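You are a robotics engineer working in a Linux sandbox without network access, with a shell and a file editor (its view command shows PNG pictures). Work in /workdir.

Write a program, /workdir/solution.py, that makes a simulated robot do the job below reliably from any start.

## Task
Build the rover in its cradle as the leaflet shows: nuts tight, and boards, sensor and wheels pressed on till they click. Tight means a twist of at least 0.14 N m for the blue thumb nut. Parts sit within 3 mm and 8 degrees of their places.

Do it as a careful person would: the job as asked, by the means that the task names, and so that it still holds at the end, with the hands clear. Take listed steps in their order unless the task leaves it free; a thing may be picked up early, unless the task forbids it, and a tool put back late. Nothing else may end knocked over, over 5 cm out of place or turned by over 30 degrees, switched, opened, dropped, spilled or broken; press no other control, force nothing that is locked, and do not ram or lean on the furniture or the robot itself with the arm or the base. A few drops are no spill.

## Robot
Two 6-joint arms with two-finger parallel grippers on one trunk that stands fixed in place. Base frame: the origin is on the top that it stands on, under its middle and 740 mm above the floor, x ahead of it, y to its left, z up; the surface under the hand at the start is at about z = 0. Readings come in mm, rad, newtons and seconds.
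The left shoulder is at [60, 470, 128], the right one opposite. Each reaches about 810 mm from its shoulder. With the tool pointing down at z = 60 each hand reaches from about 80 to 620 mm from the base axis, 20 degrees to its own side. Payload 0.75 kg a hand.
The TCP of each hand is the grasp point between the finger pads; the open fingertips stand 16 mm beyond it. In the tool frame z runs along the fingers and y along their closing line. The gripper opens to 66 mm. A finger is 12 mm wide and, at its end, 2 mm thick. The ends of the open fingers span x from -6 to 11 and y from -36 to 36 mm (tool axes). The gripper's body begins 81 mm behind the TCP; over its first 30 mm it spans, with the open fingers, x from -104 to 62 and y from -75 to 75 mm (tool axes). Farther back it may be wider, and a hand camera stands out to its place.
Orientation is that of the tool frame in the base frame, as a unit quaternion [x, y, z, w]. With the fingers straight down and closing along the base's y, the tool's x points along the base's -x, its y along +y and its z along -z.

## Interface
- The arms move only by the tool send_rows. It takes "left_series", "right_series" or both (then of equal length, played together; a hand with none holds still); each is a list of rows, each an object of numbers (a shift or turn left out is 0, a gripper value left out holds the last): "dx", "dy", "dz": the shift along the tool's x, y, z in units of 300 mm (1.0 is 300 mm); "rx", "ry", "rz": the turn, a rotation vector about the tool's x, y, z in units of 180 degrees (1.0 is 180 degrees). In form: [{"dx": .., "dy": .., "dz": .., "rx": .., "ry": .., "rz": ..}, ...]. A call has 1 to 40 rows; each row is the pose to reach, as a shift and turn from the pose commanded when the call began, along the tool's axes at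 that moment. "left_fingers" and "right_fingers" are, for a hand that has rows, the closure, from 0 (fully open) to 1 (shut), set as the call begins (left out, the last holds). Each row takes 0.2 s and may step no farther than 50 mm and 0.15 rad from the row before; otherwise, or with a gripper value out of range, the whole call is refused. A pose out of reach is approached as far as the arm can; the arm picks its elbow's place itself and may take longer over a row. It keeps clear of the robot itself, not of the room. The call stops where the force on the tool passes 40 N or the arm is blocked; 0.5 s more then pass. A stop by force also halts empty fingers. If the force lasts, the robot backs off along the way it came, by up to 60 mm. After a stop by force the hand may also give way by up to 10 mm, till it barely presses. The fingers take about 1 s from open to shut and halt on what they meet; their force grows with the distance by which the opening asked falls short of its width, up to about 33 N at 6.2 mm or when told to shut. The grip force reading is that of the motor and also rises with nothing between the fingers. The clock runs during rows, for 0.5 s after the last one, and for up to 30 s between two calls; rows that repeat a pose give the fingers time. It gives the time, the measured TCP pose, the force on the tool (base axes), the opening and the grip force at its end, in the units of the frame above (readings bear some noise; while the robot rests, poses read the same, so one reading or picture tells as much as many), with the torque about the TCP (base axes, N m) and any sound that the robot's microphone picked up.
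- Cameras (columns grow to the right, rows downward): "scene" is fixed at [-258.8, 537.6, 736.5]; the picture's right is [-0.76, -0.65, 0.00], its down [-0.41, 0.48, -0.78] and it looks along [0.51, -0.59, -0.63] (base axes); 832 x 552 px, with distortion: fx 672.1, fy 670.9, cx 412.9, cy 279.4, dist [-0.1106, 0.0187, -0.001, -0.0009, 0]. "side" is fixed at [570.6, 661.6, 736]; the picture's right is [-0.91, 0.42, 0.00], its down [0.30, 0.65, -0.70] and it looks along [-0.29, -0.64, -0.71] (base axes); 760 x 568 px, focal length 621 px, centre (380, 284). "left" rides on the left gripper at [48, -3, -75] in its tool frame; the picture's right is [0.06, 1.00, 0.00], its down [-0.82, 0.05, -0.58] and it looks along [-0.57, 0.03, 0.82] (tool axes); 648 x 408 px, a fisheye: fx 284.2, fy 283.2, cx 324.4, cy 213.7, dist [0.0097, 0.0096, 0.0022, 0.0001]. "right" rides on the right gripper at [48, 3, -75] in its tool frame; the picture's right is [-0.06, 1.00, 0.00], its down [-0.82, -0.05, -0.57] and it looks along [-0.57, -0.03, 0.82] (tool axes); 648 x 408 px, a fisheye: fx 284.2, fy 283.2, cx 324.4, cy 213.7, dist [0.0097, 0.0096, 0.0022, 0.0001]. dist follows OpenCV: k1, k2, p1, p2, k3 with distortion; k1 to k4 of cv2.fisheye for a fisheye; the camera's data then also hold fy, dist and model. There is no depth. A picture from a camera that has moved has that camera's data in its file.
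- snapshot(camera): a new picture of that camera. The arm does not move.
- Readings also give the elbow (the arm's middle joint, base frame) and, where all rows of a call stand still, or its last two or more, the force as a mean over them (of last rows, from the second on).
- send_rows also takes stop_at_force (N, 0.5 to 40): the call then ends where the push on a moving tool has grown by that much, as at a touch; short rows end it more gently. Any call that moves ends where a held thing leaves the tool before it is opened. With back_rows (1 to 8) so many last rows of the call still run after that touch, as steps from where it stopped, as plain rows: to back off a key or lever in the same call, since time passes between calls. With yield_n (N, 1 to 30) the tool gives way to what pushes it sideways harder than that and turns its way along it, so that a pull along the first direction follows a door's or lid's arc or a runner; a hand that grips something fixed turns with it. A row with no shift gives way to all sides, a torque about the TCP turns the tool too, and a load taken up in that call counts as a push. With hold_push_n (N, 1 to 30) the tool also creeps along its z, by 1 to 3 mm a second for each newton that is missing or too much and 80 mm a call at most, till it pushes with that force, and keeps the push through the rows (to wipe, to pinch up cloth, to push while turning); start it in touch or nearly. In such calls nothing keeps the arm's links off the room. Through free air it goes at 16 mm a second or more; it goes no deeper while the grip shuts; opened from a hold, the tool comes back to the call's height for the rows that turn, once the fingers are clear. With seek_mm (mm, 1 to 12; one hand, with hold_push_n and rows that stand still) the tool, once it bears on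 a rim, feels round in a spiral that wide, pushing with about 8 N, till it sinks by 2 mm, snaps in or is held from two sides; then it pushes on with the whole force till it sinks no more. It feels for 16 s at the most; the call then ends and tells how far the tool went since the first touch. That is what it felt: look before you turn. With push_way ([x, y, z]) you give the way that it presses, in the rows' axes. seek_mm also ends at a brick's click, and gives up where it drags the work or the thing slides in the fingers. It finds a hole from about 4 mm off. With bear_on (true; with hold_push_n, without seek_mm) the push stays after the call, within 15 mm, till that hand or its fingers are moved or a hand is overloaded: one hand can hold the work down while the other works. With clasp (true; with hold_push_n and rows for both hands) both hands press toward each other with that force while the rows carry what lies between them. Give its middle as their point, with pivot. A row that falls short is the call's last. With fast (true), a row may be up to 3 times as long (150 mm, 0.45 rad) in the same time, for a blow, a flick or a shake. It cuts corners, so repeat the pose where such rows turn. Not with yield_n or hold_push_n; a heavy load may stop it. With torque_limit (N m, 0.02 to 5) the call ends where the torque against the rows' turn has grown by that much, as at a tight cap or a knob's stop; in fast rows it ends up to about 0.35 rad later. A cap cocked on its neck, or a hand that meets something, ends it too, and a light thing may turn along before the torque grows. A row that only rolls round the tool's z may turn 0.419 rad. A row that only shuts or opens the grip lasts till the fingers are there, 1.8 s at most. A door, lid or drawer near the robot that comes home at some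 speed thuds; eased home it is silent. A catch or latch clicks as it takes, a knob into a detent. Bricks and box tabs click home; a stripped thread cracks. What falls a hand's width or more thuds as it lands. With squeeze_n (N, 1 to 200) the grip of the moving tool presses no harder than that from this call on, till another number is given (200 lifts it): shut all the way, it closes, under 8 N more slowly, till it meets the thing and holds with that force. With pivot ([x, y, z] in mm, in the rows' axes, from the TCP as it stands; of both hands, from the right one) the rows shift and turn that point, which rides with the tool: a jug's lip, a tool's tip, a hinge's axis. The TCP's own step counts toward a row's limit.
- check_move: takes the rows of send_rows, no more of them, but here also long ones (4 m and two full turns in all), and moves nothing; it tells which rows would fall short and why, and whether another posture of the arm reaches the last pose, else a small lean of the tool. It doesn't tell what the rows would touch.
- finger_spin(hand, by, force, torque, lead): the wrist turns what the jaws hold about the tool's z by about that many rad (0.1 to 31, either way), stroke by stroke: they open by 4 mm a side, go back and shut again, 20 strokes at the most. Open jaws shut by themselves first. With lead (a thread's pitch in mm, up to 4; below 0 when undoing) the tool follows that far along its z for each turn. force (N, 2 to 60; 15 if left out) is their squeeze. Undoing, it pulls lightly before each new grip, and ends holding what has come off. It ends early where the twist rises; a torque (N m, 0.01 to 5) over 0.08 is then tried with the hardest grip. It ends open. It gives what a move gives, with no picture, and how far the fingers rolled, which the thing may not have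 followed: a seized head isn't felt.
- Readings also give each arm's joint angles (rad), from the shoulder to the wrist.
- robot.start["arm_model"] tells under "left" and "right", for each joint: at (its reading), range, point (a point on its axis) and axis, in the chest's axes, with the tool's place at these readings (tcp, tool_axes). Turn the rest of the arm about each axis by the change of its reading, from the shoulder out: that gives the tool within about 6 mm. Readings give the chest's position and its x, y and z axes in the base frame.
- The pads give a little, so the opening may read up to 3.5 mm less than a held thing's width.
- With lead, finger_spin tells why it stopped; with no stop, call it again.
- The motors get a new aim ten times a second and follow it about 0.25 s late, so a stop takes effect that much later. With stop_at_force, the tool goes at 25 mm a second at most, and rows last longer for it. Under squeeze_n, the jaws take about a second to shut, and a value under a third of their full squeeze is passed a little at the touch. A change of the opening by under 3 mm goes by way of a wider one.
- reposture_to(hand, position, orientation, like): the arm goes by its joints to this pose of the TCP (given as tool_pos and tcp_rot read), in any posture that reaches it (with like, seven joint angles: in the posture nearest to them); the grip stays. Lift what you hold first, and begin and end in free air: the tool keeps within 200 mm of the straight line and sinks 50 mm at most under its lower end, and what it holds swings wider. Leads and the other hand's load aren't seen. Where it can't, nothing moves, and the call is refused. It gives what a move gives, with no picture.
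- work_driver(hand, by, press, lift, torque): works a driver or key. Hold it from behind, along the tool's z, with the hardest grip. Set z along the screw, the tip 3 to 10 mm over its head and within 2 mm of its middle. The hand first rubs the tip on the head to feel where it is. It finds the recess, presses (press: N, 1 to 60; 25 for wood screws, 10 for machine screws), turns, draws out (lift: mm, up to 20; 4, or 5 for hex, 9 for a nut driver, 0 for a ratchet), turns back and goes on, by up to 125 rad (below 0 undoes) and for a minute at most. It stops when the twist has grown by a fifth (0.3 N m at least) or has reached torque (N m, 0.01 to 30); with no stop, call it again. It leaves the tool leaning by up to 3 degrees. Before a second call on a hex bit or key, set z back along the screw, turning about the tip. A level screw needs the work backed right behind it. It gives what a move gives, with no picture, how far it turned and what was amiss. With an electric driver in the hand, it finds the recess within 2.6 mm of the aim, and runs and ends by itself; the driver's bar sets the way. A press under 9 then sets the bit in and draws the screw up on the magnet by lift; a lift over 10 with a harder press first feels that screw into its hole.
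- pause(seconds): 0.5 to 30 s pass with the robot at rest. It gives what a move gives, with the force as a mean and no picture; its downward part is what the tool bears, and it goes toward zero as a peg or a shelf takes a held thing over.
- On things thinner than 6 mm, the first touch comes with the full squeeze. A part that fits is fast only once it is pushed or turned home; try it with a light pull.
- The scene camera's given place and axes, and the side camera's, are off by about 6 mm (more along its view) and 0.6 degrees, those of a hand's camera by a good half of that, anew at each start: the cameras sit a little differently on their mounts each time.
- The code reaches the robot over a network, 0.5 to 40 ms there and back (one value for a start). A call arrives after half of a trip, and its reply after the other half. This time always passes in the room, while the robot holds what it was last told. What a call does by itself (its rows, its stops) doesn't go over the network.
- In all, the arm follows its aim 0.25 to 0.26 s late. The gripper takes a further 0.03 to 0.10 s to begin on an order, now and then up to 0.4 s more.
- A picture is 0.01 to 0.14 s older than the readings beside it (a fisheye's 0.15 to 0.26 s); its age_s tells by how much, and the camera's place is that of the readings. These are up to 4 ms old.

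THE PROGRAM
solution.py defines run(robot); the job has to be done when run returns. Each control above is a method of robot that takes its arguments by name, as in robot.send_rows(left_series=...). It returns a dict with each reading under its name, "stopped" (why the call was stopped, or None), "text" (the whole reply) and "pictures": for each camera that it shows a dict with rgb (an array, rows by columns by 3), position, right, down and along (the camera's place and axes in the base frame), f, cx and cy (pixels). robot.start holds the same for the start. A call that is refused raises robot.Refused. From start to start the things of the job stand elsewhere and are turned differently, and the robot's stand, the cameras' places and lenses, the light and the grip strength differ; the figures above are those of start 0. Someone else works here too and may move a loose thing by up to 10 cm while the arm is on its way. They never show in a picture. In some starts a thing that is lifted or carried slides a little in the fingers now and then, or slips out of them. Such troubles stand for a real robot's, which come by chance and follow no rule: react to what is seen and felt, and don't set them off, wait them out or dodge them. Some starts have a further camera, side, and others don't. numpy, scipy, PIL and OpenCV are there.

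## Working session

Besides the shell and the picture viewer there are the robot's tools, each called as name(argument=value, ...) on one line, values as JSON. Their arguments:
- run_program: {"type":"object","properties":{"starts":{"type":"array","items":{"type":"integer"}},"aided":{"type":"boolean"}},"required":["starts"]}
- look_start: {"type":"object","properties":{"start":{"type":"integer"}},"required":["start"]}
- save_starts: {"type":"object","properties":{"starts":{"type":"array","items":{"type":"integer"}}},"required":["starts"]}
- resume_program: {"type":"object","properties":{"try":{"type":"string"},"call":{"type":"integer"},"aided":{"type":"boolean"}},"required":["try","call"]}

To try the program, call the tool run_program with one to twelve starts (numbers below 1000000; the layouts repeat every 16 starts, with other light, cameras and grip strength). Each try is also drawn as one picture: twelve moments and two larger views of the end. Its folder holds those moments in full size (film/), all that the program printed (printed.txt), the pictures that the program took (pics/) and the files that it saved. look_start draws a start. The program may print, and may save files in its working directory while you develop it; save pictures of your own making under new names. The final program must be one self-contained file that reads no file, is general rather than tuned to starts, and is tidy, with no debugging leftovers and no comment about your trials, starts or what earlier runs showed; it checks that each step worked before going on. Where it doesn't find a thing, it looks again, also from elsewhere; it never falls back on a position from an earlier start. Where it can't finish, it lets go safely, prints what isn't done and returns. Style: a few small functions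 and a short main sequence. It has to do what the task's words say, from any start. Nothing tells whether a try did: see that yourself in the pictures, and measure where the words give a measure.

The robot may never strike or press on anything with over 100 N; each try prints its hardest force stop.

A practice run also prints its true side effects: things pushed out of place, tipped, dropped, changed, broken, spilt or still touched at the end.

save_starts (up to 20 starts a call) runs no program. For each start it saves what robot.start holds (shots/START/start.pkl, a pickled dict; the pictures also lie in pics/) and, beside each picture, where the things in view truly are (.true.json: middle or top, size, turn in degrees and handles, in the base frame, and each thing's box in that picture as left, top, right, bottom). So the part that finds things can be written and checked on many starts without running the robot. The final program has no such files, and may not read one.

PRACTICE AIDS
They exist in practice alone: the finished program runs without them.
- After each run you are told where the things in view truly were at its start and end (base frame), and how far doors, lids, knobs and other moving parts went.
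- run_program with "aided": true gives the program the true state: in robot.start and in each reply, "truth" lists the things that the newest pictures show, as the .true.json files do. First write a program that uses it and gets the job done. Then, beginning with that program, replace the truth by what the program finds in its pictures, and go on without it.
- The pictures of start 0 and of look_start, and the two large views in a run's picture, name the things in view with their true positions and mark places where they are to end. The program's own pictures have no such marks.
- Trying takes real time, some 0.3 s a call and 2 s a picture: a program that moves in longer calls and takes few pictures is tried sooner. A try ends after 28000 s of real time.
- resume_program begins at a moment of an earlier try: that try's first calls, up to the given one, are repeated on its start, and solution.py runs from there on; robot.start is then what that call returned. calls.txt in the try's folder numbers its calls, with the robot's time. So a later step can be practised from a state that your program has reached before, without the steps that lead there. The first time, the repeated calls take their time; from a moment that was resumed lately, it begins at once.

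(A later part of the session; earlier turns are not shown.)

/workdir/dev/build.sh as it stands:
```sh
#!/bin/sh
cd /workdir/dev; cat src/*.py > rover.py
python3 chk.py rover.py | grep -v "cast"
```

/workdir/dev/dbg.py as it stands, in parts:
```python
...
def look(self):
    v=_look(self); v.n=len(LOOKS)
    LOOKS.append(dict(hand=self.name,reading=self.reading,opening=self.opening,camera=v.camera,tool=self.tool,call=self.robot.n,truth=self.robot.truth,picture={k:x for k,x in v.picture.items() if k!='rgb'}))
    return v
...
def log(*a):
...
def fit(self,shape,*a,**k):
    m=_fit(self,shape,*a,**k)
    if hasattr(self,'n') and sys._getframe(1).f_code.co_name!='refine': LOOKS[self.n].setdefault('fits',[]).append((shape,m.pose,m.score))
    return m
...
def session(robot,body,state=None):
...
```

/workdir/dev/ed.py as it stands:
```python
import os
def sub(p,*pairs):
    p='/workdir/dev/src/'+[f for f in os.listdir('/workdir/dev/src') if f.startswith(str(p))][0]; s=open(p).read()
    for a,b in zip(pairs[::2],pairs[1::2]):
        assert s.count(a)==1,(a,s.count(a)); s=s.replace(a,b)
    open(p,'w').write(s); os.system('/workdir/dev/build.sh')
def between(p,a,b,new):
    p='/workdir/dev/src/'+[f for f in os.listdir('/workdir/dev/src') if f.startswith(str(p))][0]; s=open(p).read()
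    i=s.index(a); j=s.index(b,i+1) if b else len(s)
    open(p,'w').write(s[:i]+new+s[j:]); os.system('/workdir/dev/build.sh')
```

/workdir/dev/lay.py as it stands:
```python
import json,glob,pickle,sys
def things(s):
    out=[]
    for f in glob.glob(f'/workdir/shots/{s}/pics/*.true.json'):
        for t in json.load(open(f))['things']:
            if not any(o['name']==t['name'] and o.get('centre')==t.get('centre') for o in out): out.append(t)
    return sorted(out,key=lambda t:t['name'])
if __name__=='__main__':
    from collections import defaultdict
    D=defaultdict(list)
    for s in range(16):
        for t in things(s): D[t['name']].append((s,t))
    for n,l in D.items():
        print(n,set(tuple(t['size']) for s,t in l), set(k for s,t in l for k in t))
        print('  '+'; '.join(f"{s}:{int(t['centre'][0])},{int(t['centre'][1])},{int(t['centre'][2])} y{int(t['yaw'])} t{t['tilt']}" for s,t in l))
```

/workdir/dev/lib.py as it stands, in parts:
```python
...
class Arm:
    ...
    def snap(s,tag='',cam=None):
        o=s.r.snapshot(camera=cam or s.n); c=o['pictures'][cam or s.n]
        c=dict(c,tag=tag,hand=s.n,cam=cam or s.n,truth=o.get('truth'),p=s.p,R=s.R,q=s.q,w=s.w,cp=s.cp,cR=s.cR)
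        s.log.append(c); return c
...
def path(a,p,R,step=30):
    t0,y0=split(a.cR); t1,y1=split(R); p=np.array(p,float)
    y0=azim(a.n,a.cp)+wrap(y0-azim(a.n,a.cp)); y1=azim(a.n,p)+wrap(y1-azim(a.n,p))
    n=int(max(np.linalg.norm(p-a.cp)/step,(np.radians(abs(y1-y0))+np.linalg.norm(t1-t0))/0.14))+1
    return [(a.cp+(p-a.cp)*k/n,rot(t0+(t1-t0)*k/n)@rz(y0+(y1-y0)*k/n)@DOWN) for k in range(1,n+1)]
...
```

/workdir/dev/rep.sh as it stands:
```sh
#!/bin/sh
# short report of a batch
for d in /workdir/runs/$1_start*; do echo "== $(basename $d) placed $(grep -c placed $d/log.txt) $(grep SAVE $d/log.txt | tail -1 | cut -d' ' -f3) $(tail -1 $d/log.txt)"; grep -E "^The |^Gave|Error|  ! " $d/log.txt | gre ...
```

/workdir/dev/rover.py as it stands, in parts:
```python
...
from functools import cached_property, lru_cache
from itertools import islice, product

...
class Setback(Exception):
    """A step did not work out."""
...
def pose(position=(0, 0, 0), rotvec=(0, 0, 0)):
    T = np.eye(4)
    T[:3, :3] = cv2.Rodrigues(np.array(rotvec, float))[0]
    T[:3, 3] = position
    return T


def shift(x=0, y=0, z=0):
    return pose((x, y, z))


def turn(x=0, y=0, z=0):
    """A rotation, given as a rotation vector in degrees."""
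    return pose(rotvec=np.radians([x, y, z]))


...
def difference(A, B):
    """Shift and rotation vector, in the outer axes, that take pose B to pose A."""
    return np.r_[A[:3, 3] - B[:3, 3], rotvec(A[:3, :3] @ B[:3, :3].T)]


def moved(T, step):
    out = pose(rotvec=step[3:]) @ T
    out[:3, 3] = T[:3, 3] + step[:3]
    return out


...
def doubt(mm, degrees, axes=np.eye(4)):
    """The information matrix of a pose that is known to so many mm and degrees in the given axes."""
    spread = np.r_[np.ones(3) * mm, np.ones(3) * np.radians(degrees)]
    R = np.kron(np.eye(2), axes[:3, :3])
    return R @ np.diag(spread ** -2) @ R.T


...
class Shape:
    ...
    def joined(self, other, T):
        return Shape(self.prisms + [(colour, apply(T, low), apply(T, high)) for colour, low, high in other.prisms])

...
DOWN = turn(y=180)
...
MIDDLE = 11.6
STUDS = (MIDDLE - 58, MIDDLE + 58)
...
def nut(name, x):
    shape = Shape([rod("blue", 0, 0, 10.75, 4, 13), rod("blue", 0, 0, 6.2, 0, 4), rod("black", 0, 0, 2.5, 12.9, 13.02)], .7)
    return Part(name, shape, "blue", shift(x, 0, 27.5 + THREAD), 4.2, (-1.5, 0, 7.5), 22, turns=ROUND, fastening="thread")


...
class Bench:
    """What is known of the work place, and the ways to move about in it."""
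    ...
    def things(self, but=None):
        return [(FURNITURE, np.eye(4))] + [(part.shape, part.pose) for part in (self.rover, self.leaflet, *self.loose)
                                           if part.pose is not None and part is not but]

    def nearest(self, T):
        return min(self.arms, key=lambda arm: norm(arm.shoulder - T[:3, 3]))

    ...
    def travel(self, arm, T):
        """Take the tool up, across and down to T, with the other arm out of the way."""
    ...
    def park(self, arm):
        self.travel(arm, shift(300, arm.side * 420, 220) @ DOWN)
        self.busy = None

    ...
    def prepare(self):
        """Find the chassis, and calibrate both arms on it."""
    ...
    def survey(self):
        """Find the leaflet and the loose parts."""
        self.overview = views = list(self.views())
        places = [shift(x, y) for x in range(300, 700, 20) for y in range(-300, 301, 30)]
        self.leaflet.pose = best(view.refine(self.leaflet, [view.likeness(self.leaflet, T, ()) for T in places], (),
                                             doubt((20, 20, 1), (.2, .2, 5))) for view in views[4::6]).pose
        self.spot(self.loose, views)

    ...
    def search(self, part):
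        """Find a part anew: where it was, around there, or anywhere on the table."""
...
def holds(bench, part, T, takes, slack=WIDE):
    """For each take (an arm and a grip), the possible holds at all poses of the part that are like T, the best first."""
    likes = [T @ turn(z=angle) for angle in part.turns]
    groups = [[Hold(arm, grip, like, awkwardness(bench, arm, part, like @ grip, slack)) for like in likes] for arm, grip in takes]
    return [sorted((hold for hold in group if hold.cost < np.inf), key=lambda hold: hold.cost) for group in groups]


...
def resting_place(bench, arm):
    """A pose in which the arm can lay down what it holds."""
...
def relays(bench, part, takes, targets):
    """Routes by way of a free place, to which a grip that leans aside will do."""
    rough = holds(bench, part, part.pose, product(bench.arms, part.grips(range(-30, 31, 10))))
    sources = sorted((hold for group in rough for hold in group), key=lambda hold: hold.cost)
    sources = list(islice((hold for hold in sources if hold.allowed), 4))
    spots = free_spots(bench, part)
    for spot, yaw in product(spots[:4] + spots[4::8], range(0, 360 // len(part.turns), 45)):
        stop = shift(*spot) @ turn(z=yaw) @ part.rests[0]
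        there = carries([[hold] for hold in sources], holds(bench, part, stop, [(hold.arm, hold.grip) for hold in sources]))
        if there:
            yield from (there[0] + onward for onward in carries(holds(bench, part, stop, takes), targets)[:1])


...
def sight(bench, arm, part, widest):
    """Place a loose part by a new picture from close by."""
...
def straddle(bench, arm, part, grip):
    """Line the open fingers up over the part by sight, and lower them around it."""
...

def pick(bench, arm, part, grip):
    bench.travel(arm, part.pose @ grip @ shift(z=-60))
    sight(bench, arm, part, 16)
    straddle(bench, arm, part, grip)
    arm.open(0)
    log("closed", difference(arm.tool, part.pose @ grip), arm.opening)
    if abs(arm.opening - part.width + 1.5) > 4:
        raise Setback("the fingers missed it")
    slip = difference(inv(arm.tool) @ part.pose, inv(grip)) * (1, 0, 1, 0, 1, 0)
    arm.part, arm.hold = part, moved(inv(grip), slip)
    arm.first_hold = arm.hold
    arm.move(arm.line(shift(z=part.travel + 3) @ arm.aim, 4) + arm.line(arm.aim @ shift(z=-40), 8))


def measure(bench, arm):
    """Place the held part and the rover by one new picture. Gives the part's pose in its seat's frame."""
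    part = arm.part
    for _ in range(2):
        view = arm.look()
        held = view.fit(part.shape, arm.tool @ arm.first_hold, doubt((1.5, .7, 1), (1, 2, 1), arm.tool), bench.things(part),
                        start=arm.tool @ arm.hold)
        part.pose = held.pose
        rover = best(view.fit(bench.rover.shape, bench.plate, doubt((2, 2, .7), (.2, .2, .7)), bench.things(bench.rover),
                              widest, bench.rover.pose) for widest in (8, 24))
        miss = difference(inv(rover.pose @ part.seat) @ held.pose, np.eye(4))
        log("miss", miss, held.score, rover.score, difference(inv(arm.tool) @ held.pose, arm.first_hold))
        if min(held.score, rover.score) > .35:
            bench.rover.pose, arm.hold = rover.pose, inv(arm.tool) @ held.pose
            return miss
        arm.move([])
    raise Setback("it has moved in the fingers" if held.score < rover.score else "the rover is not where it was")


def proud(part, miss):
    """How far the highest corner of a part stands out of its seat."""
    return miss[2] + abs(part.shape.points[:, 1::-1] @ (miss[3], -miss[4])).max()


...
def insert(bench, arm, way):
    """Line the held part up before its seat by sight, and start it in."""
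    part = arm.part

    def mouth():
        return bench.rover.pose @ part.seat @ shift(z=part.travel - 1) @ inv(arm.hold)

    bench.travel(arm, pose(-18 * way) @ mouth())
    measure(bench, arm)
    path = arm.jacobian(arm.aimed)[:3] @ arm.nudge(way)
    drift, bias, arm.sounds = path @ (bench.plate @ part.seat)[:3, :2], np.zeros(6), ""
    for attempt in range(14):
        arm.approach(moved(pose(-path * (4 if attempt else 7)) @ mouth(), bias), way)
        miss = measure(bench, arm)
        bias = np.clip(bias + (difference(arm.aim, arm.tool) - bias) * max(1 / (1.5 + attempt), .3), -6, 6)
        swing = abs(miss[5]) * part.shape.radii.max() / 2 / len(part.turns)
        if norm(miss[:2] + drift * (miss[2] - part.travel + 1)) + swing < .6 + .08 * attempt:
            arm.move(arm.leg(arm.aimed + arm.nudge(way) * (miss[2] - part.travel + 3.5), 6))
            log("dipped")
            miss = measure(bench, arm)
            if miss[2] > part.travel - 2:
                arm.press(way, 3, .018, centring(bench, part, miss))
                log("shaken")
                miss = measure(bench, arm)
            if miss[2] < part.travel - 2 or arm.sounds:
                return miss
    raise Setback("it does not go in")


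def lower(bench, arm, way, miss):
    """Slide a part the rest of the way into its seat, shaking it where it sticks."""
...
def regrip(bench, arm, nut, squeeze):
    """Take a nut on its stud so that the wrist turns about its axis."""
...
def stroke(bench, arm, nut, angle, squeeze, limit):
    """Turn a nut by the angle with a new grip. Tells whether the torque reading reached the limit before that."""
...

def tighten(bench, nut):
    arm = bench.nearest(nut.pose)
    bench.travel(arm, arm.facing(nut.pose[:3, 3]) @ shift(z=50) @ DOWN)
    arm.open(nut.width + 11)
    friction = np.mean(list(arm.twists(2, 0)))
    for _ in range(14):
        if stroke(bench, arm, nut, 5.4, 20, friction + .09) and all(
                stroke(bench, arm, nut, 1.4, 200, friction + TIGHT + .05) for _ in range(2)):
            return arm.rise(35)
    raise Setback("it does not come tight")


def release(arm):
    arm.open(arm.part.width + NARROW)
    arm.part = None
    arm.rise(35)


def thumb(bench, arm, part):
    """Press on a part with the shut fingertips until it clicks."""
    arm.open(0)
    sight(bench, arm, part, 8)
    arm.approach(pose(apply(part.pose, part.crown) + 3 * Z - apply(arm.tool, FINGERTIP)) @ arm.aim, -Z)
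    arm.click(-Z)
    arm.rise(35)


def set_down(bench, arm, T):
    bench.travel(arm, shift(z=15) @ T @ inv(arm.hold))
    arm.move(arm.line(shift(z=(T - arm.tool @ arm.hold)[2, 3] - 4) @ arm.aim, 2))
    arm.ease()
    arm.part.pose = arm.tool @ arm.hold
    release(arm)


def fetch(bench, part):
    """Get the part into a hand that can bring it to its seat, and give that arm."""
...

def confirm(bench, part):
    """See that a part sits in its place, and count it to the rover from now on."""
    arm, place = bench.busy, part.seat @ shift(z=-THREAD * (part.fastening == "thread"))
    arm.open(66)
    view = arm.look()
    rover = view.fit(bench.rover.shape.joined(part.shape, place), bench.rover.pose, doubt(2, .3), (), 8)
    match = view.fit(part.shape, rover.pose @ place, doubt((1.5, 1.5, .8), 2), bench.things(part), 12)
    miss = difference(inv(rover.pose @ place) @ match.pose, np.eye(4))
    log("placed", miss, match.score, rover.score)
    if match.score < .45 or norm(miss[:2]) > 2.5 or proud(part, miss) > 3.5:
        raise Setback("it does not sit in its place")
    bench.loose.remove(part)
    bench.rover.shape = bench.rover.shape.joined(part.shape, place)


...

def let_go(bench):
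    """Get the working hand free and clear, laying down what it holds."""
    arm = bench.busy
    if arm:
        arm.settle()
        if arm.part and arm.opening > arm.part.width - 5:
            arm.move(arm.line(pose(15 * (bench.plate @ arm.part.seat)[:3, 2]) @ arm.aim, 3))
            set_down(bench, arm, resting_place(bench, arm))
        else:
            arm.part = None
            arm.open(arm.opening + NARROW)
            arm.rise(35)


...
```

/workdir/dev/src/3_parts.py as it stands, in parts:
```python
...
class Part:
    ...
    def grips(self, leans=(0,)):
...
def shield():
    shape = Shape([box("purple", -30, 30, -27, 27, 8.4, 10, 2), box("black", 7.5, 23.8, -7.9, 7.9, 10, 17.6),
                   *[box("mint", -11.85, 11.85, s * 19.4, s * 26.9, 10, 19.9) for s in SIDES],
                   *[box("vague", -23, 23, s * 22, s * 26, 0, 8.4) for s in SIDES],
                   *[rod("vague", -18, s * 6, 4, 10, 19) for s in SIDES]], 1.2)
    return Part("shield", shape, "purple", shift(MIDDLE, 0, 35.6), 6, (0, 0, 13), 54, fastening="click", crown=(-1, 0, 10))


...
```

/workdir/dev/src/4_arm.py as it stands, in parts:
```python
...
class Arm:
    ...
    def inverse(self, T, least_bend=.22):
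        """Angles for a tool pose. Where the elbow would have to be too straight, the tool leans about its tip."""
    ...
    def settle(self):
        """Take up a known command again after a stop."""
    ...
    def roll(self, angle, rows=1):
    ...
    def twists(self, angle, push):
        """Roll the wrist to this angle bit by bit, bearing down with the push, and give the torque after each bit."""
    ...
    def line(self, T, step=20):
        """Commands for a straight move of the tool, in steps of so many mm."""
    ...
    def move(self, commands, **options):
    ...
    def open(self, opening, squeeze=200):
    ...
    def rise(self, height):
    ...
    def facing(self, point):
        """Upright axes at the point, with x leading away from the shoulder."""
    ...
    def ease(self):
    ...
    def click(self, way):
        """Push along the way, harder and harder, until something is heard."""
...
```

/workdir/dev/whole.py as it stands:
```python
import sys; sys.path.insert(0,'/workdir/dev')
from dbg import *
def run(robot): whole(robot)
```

resume_program(try="043_start11", call=622, aided=true)

```text
start 11: the program ran to its end; ended at 1465 s after 44 calls; force stops 0; side effects: rv board is still touched; picture: runs/048_start11/film.png
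truly, at the start (base frame, mm): gear motor middle [77.0, 247.0, 11.0], turned 166.0 degrees; spacer sleeve middle [20.0, 170.0, 11.0], turned 71.0 degrees; gear motor middle [49.0, -83.0, 11.0], turned -6.0 degrees; spacer sleeve middle [348.0, 171.0, 11.0], turned 27.0 degrees; battery pack middle [31.0, 310.0, 9.0], turned 79.0 degrees; rover deck middle [222.0, 399.0, 15.0], turned 150.0 degrees; rover wheel middle [240.0, 235.0, 27.0], turned 0.0 degrees; blue thumb nut middle [259.0, 137.0, 7.0], turned 112.0 degrees; rover wheel middle [240.0, -155.0, 27.0], turned 0.0 degrees; blue thumb nut middle [269.0, -204.0, 7.0], turned 11.0 degrees; rover controller board middle [-53.0, -254.0, 5.0], turned 28.0 degrees; motor shield middle [283.0, -335.0, 10.0], turned 32.0 degrees; distance sensor middle [297.0, -78.0, 14.0], turned -129.0 degrees; rover leaflet middle [495.0, -11.0, 133.0], turned -91.0 degrees; rover chassis middle [188.0, 40.0, 45.0], turned -90.0 degrees
truly, at the end (base frame, mm): gear motor middle [227.0, 89.0, 46.0], turned -91.0 degrees; spacer sleeve middle [257.0, 39.0, 46.0], turned -79.0 degrees; gear motor middle [226.0, -10.0, 45.0], turned 89.0 degrees; battery pack middle [199.0, 40.0, 43.0], turned 90.0 degrees; rover deck middle [200.0, 39.0, 64.0], turned -91.0 degrees; rover wheel middle [240.0, 235.0, 27.0], turned 0.0 degrees; blue thumb nut middle [142.0, 40.0, 68.0], turned 81.0 degrees; rover wheel middle [240.0, -155.0, 27.0], turned 0.0 degrees; blue thumb nut middle [258.0, 39.0, 68.0], turned -140.0 degrees; rover controller board middle [201.0, 39.0, 71.0], turned -91.0 degrees; motor shield middle [200.0, 39.0, 80.0], turned -90.0 degrees; distance sensor middle [116.0, 40.0, 48.0], turned -91.0 degrees; rover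 chassis middle [188.0, 40.0, 45.0], turned -90.0 degrees; rover leaflet middle [495.0, -11.0, 133.0], turned -91.0 degrees
```

```bash
cd /workdir && cat runs/048_start11/log.txt | cut -c1-110
```

```text
624/0 miss [-2.2 0.2 23.1 0.7 -1.2 0.3] 0.72 0.58 [0.9 -0.0 -0.0 0.2 0.6 0.2]
626/1 miss [-0.8 0.0 8.1 -0.2 -0.0 0.2] 0.79 0.60 [0.8 0.0 -0.1 -0.1 0.3 0.2]
628/2 miss [-0.5 -1.9 9.0 0.0 -0.2 -0.2] 0.78 0.60 [0.7 0.0 -0.1 -0.0 0.4 0.2]
630/3 miss [-0.2 2.0 9.2 0.0 -0.1 -0.2] 0.80 0.60 [0.8 0.0 -0.1 -0.0 0.4 0.2]
632/4 miss [-1.2 1.2 9.3 0.2 -0.2 -0.1] 0.79 0.60 [0.8 0.0 -0.1 -0.1 0.4 0.2]
634/5 miss [-0.4 0.2 9.4 -0.2 0.0 0.2] 0.81 0.60 [0.8 0.1 -0.1 -0.1 0.3 0.2]
635/5 dipped
636/6 miss [-0.9 0.2 4.6 -0.2 0.1 0.2] 0.79 0.58 [0.8 0.0 -0.1 0.0 0.3 0.2]
  ! 637 send_rows {'heard': 'snap, pop'}
639/7 shaken
640/8 miss [0.3 -0.7 -0.0 0.3 -0.2 -0.0] 0.79 0.62 [0.8 0.0 -0.2 0.0 0.1 0.1]
640/8 snap, pop [(201, 39, 71, -91, 0), (200, 39, 80, -91, 0)]
654/9 gripped press 
659/10  [-4.4 -0.4 8.6] 53.30
  ! 663 send_rows {'heard': 'snap'}
665/11 deep press snap
real 85 cpu 6
```

```bash
cd /workdir/dev
python3 - <<'E'
from ed import *
sub(3,'shift(MIDDLE, 0, 35.6), 6,','shift(MIDDLE, 0, 35.6), 7.3,')
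sub(7,'if miss[2] > part.travel - 2:','if miss[2] > part.travel - 2 and not part.crown:')
E
cat > ../solution.py <<'E'
import sys; sys.path.insert(0,'/workdir/dev')
from dbg import *
def tr(b,*ns): return [(*map(int,t['centre']),int(t['yaw']),t['tilt']) for t in b.robot.truth if any(n in t['name'] for n in ns) and t['centre'][2]>30]
def run(robot):
    def body(b):
        arm=b.busy; p=arm.part; way=-Z; p.travel=7.3
        insert(b,arm,way); log(arm.sounds,tr(b,'shield','contr'))
        release(arm); arm.look(); log(tr(b,'shield','contr'))
        if not arm.sounds: thumb(b,arm,p)
        confirm(b,p); log(arm.sounds,tr(b,'shield','contr'))
        for x in STUDS:
            n=nut('n',x); n.pose=b.rover.pose@shift(x,0,27.5); a=b.nearest(n.pose)
            T=min((n.pose@shift(z=55)@turn(z=k)@DOWN for k in (0,180)),key=lambda T:abs(a.inverse(T)[5]))
            b.travel(a,T); a.open(33); fr=np.mean(list(a.twists(a.reading[5]+1,0))); a.move(a.roll(a.reading[5]-1.3))
            regrip(b,a,n,200); log(tr(b,'nut')); S=[]
            for t in a.twists(a.reading[5]+1.2,5):
                S.append(round(100*(t-fr)))
                if t>fr+.19: break
            a.ease(); a.open(33); a.look(); log(fr,S,tr(b,'nut')); a.rise(45)
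    session(robot,body,('043_start11',622))
E
```

```text
(no output)
```

resume_program(try="043_start11", call=622, aided=true)

```text
start 11: the program ran to its end; ended at 1536 s after 99 calls; force stops 0; side effects: none; picture: runs/049_start11/film.png
truly, at the start (base frame, mm): gear motor middle [77.0, 247.0, 11.0], turned 166.0 degrees; spacer sleeve middle [20.0, 170.0, 11.0], turned 71.0 degrees; gear motor middle [49.0, -83.0, 11.0], turned -6.0 degrees; spacer sleeve middle [348.0, 171.0, 11.0], turned 27.0 degrees; battery pack middle [31.0, 310.0, 9.0], turned 79.0 degrees; rover deck middle [222.0, 399.0, 15.0], turned 150.0 degrees; rover wheel middle [240.0, 235.0, 27.0], turned 0.0 degrees; blue thumb nut middle [259.0, 137.0, 7.0], turned 112.0 degrees; rover wheel middle [240.0, -155.0, 27.0], turned 0.0 degrees; blue thumb nut middle [269.0, -204.0, 7.0], turned 11.0 degrees; rover controller board middle [-53.0, -254.0, 5.0], turned 28.0 degrees; motor shield middle [283.0, -335.0, 10.0], turned 32.0 degrees; distance sensor middle [297.0, -78.0, 14.0], turned -129.0 degrees; rover leaflet middle [495.0, -11.0, 133.0], turned -91.0 degrees; rover chassis middle [188.0, 40.0, 45.0], turned -90.0 degrees
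truly, at the end (base frame, mm): gear motor middle [228.0, 89.0, 45.0], turned 180.0 degrees; gear motor middle [226.0, -10.0, 45.0], turned 9.0 degrees; battery pack middle [199.0, 40.0, 43.0], turned 89.0 degrees; rover deck middle [200.0, 39.0, 63.0], turned -91.0 degrees; rover wheel middle [240.0, 235.0, 27.0], turned 0.0 degrees; blue thumb nut middle [142.0, 40.0, 68.0], turned 80.0 degrees; rover wheel middle [240.0, -155.0, 27.0], turned 0.0 degrees; blue thumb nut middle [258.0, 39.0, 68.0], turned -141.0 degrees; rover controller board middle [201.0, 39.0, 71.0], turned -91.0 degrees; motor shield middle [200.0, 39.0, 80.0], turned -92.0 degrees; distance sensor middle [116.0, 41.0, 48.0], turned -91.0 degrees; rover chassis middle [188.0, 40.0, 45.0], turned -91.0 degrees; rover leaflet middle [495.0, -11.0, 133.0], turned -91.0 degrees
```

```bash
cd /workdir && grep -v " pick " runs/049_start11/log.txt | cut -c1-150
```

```text
624/0 miss [-2.6 2.4 25.6 0.9 -0.7 0.3] 0.70 0.56 [0.8 0.0 0.0 0.0 0.2 0.3]
626/1 miss [-0.9 -0.3 11.3 0.1 -0.5 0.5] 0.80 0.60 [0.9 0.0 -0.1 -0.1 0.3 0.1]
628/2 miss [-0.2 -0.4 8.9 0.1 -0.2 -0.1] 0.79 0.60 [0.8 0.0 -0.1 -0.0 0.4 0.1]
629/2 dipped
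630/3 miss [-0.7 -1.0 4.6 -0.4 0.1 -0.3] 0.76 0.59 [0.8 0.0 -0.1 -0.0 0.3 0.3]
630/3  [(201, 39, 71, -91, 0), (199, 39, 85, -91, 0)]
633/4  [(201, 39, 71, -91, 0), (200, 39, 81, -92, 0)]
  ! 636 send_rows {'heard': 'snap'}
640/6 placed [0.3 -0.1 0.2 -0.2 -0.2 -0.7] 0.85 0.65
640/6 snap [(201, 39, 71, -91, 0), (200, 39, 80, -91, 0)]
663/7 regrip [3.5 -2.0 -38.4 0.4 0.1 0.2] [141.6 40.4 60.7]
674/12 regrip [-0.1 -1.2 -0.5 -0.0 -0.2 -0.1] [142.4 41.1 59.2]
676/12  [(142, 40, 68, 82, 0), (258, 40, 68, -140, 0)]
684/13  0.09 [6, 7, 13, 17, 28] [(142, 40, 68, 80, 0), (258, 39, 68, -141, 0)]
707/14 regrip [1.7 -2.3 -38.1 0.4 0.1 0.2] [257.9 40.1 61.2]
713/17 regrip [0.7 -0.7 -1.7 0.4 -0.0 0.1] [258.2 40.4 60.0]
716/17  [(142, 40, 68, 80, 0), (258, 39, 68, -141, 0)]
720/18  0.09 [24] [(142, 40, 68, 80, 0), (258, 39, 68, -141, 0)]
real 112 cpu 5
```

```bash
cd /workdir/dev && python3 - <<'E'
from ed import *
between(7,'def pick','def measure','''def grasp(bench, arm, part, grip):
    bench.travel(arm, part.pose @ grip @ shift(z=-60))
    sight(bench, arm, part, 16)
    straddle(bench, arm, part, grip)
    arm.open(0)
    log("closed", difference(arm.tool, part.pose @ grip), arm.opening, arm.reply[arm.name + "_gripper_force"])
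    if abs(arm.opening - part.width + 1.5) > 4:
        raise Setback("the fingers missed it")


def pick(bench, arm, part, grip):
    grasp(bench, arm, part, grip)
    slip = difference(inv(arm.tool) @ part.pose, inv(grip)) * (1, 0, 1, 0, 1, 0)
    arm.part, arm.hold = part, moved(inv(grip), slip)
    arm.first_hold = arm.hold
    arm.move(arm.line(shift(z=part.travel + 3) @ arm.aim, 4) + arm.line(arm.aim @ shift(z=-40), 8))


''')
between(7,'def tighten','def thumb','''def tighten(bench, nut):
    arm = bench.nearest(nut.pose)
    bench.travel(arm, arm.facing(nut.pose[:3, 3]) @ shift(z=50) @ DOWN)
    arm.open(nut.width + 11)
    friction = np.mean(list(arm.twists(2, 0)))
    for _ in range(14):
        if stroke(bench, arm, nut, 5.4, 20, friction + .09) and all(
                stroke(bench, arm, nut, 1.4, 200, friction + TIGHT + .05) for _ in range(2)):
            arm.rise(35)
            return confirm(bench, nut, THREAD)
    raise Setback("it does not come tight")


def release(arm):
    arm.open(arm.opening + NARROW + 1)
    arm.part = None
    arm.rise(35)


''')
between(7,'def confirm',None,'''def confirm(bench, part, sunk=0):
    """See that a part sits in its place."""
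    arm, place = bench.busy, part.seat @ shift(z=-sunk)
    arm.open(66)
    view = arm.look()
    rover = view.fit(bench.rover.shape.joined(part.shape, place), bench.rover.pose, doubt(2, .3), (), 8)
    match = view.fit(part.shape, rover.pose @ place, doubt((1.5, 1.5, .8), 2), bench.things(part), 12)
    miss = difference(inv(rover.pose @ place) @ match.pose, np.eye(4))
    log("placed", miss, match.score, rover.score)
    if match.score < .45 or norm(miss[:2]) > 2.5 or proud(part, miss) > 3.5:
        raise Setback("it does not sit in its place")


def mount(bench, part):
    """Bring a part to its seat, and press it on if it is one that clicks."""
    arm = fetch(bench, part)
    log("SAVE")
    way = -(bench.plate @ part.seat)[:3, 2]
    miss = insert(bench, arm, way)
    if part.fastening != "click":
        lower(bench, arm, way, miss)
        release(arm)
        return confirm(bench, part)
    if not part.crown:
        arm.click(way)
    release(arm)
    if part.crown and not arm.sounds:
        thumb(bench, arm, part)
    if "snap" not in arm.sounds or "pop" in arm.sounds and not part.crown:
        raise Setback("it did not click")


def press_again(bench, part):
    """Press a board on anew that has come loose beneath the next one."""
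    part.pose = bench.rover.pose @ part.seat
    takes = product(bench.arms, [grip @ shift(z=2) for grip in part.grips()])
    hold = min((group[0] for group in holds(bench, bench.rover, part.pose, takes) if group), key=lambda hold: hold.cost)
    hold.arm.open(66)
    grasp(bench, hold.arm, bench.rover, part.seat @ hold.grip)


def let_go(bench):
    """Get the working hand free and clear, laying down what it holds."""
    arm = bench.busy
    if arm:
        arm.settle()
        if arm.part and arm.opening > arm.part.width - 5:
            arm.move(arm.line(pose(15 * (bench.plate @ arm.part.seat)[:3, 2]) @ arm.aim, 3))
            set_down(bench, arm, resting_place(bench, arm))
        else:
            release(arm)


def persist(step, bench, part):
    """Do a step with a part, looking for the part anew after each setback."""
    for attempt in range(5):
        try:
            if attempt or part.pose is None:
                let_go(bench)
                bench.search(part)
            return step(bench, part)
        except (Setback, bench.robot.Refused) as setback:
            print(f"The {part.name}: {setback}.")
            log("SETBACK")
    raise Setback(f"the {part.name} could not be mounted")


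def run(robot):
    bench = Bench(robot, kit())
    log("BENCH", bench)
    try:
        bench.prepare()
        bench.survey()
        log("SAVE")
        for part in list(bench.loose):
            persist(mount, bench, part)
            if part.fastening == "thread":
                persist(tighten, bench, part)
            bench.add(part)
            log("SAVE", "done")
        print("The rover is built.")
    except (Setback, robot.Refused) as setback:
        print(f"Gave up: {setback}. Not done: {', '.join(part.name for part in bench.loose)}.")
    with suppress(Setback, robot.Refused):
        let_go(bench)
        bench.park(bench.busy or bench.arms[0])
''')
sub(5,'''    def nearest(''','''    def add(self, part):
        """Count a part to the rover from now on."""
        self.loose.remove(part)
        self.rover.shape = self.rover.shape.joined(part.shape, part.seat @ shift(z=-THREAD * (part.fastening == "thread")))

    def nearest(''')
# pop recovery: same arm, same grip, 10 mm deeper
between(7,'def press_again','def let_go','''def press_beneath(bench, part):
    """Take the board that has come loose beneath a part by its sides, and press it on anew."""
    takes = product(bench.arms, part.grips())
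    hold = min(chain(*holds(bench, part, bench.plate @ part.seat, takes)), key=lambda hold: hold.cost)
    hold.arm.open(66)
    grasp(bench, hold.arm, part, shift(z=-11) @ hold.grip)
    hold.arm.sounds = ""
    hold.arm.click(-Z)
    release(hold.arm)
    if "snap" not in hold.arm.sounds:
        raise Setback("the board beneath it did not click")


''')
sub(7,'''                persist(tighten, bench, part)
''','''                persist(tighten, bench, part)
            if part.crown and "pop" in bench.busy.sounds:
                persist(press_beneath, bench, part)
''')
sub(1,'import islice, product','import chain, islice, product')
sub(6,'sorted((hold for group in rough for hold in group), key','sorted(chain(*rough), key')
E
cp whole.py ../solution.py; sed -i 's/placed $(grep -c placed/done $(grep -c "SAVE done"/; s/cut -d. . -f3/sed "s,.* ,,"/' rep.sh; cat rep.sh; python3 t4.py 9 14 2>&1 | tail -30 | cut -c1-150
```

```text
ARGS 1152 ('confirm', False)
UNUSED press_again
UNUSED press_again
UNDEFINED press_beneath chain
UNUSED press_beneath
UNDEFINED press_beneath chain
#!/bin/sh
# short report of a batch
for d in /workdir/runs/$1_start*; do echo "== $(basename $d) done $(grep -c "SAVE done" $d/log.txt) $(grep SAVE $d/log.txt | tail -1 | sed "s,.* ,,") $(tail -1 $d/log.txt)"; grep -E "^The |^Gave|Error|  ! " $d/log.txt | grep -vE "'heard': 'snap'}|torque" | cut -c1-${2:-150} | uniq -c | head -${3:-8}; done
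9 battery:r>r [11, 8, 6, 12] e1.0 [ 0.    0.17 -0.98] [ 100. -220.]
14 battery:l>l [12, 9, 6, 13] e0.8 [-0.17  0.17 -0.97] [100. 260.]
```

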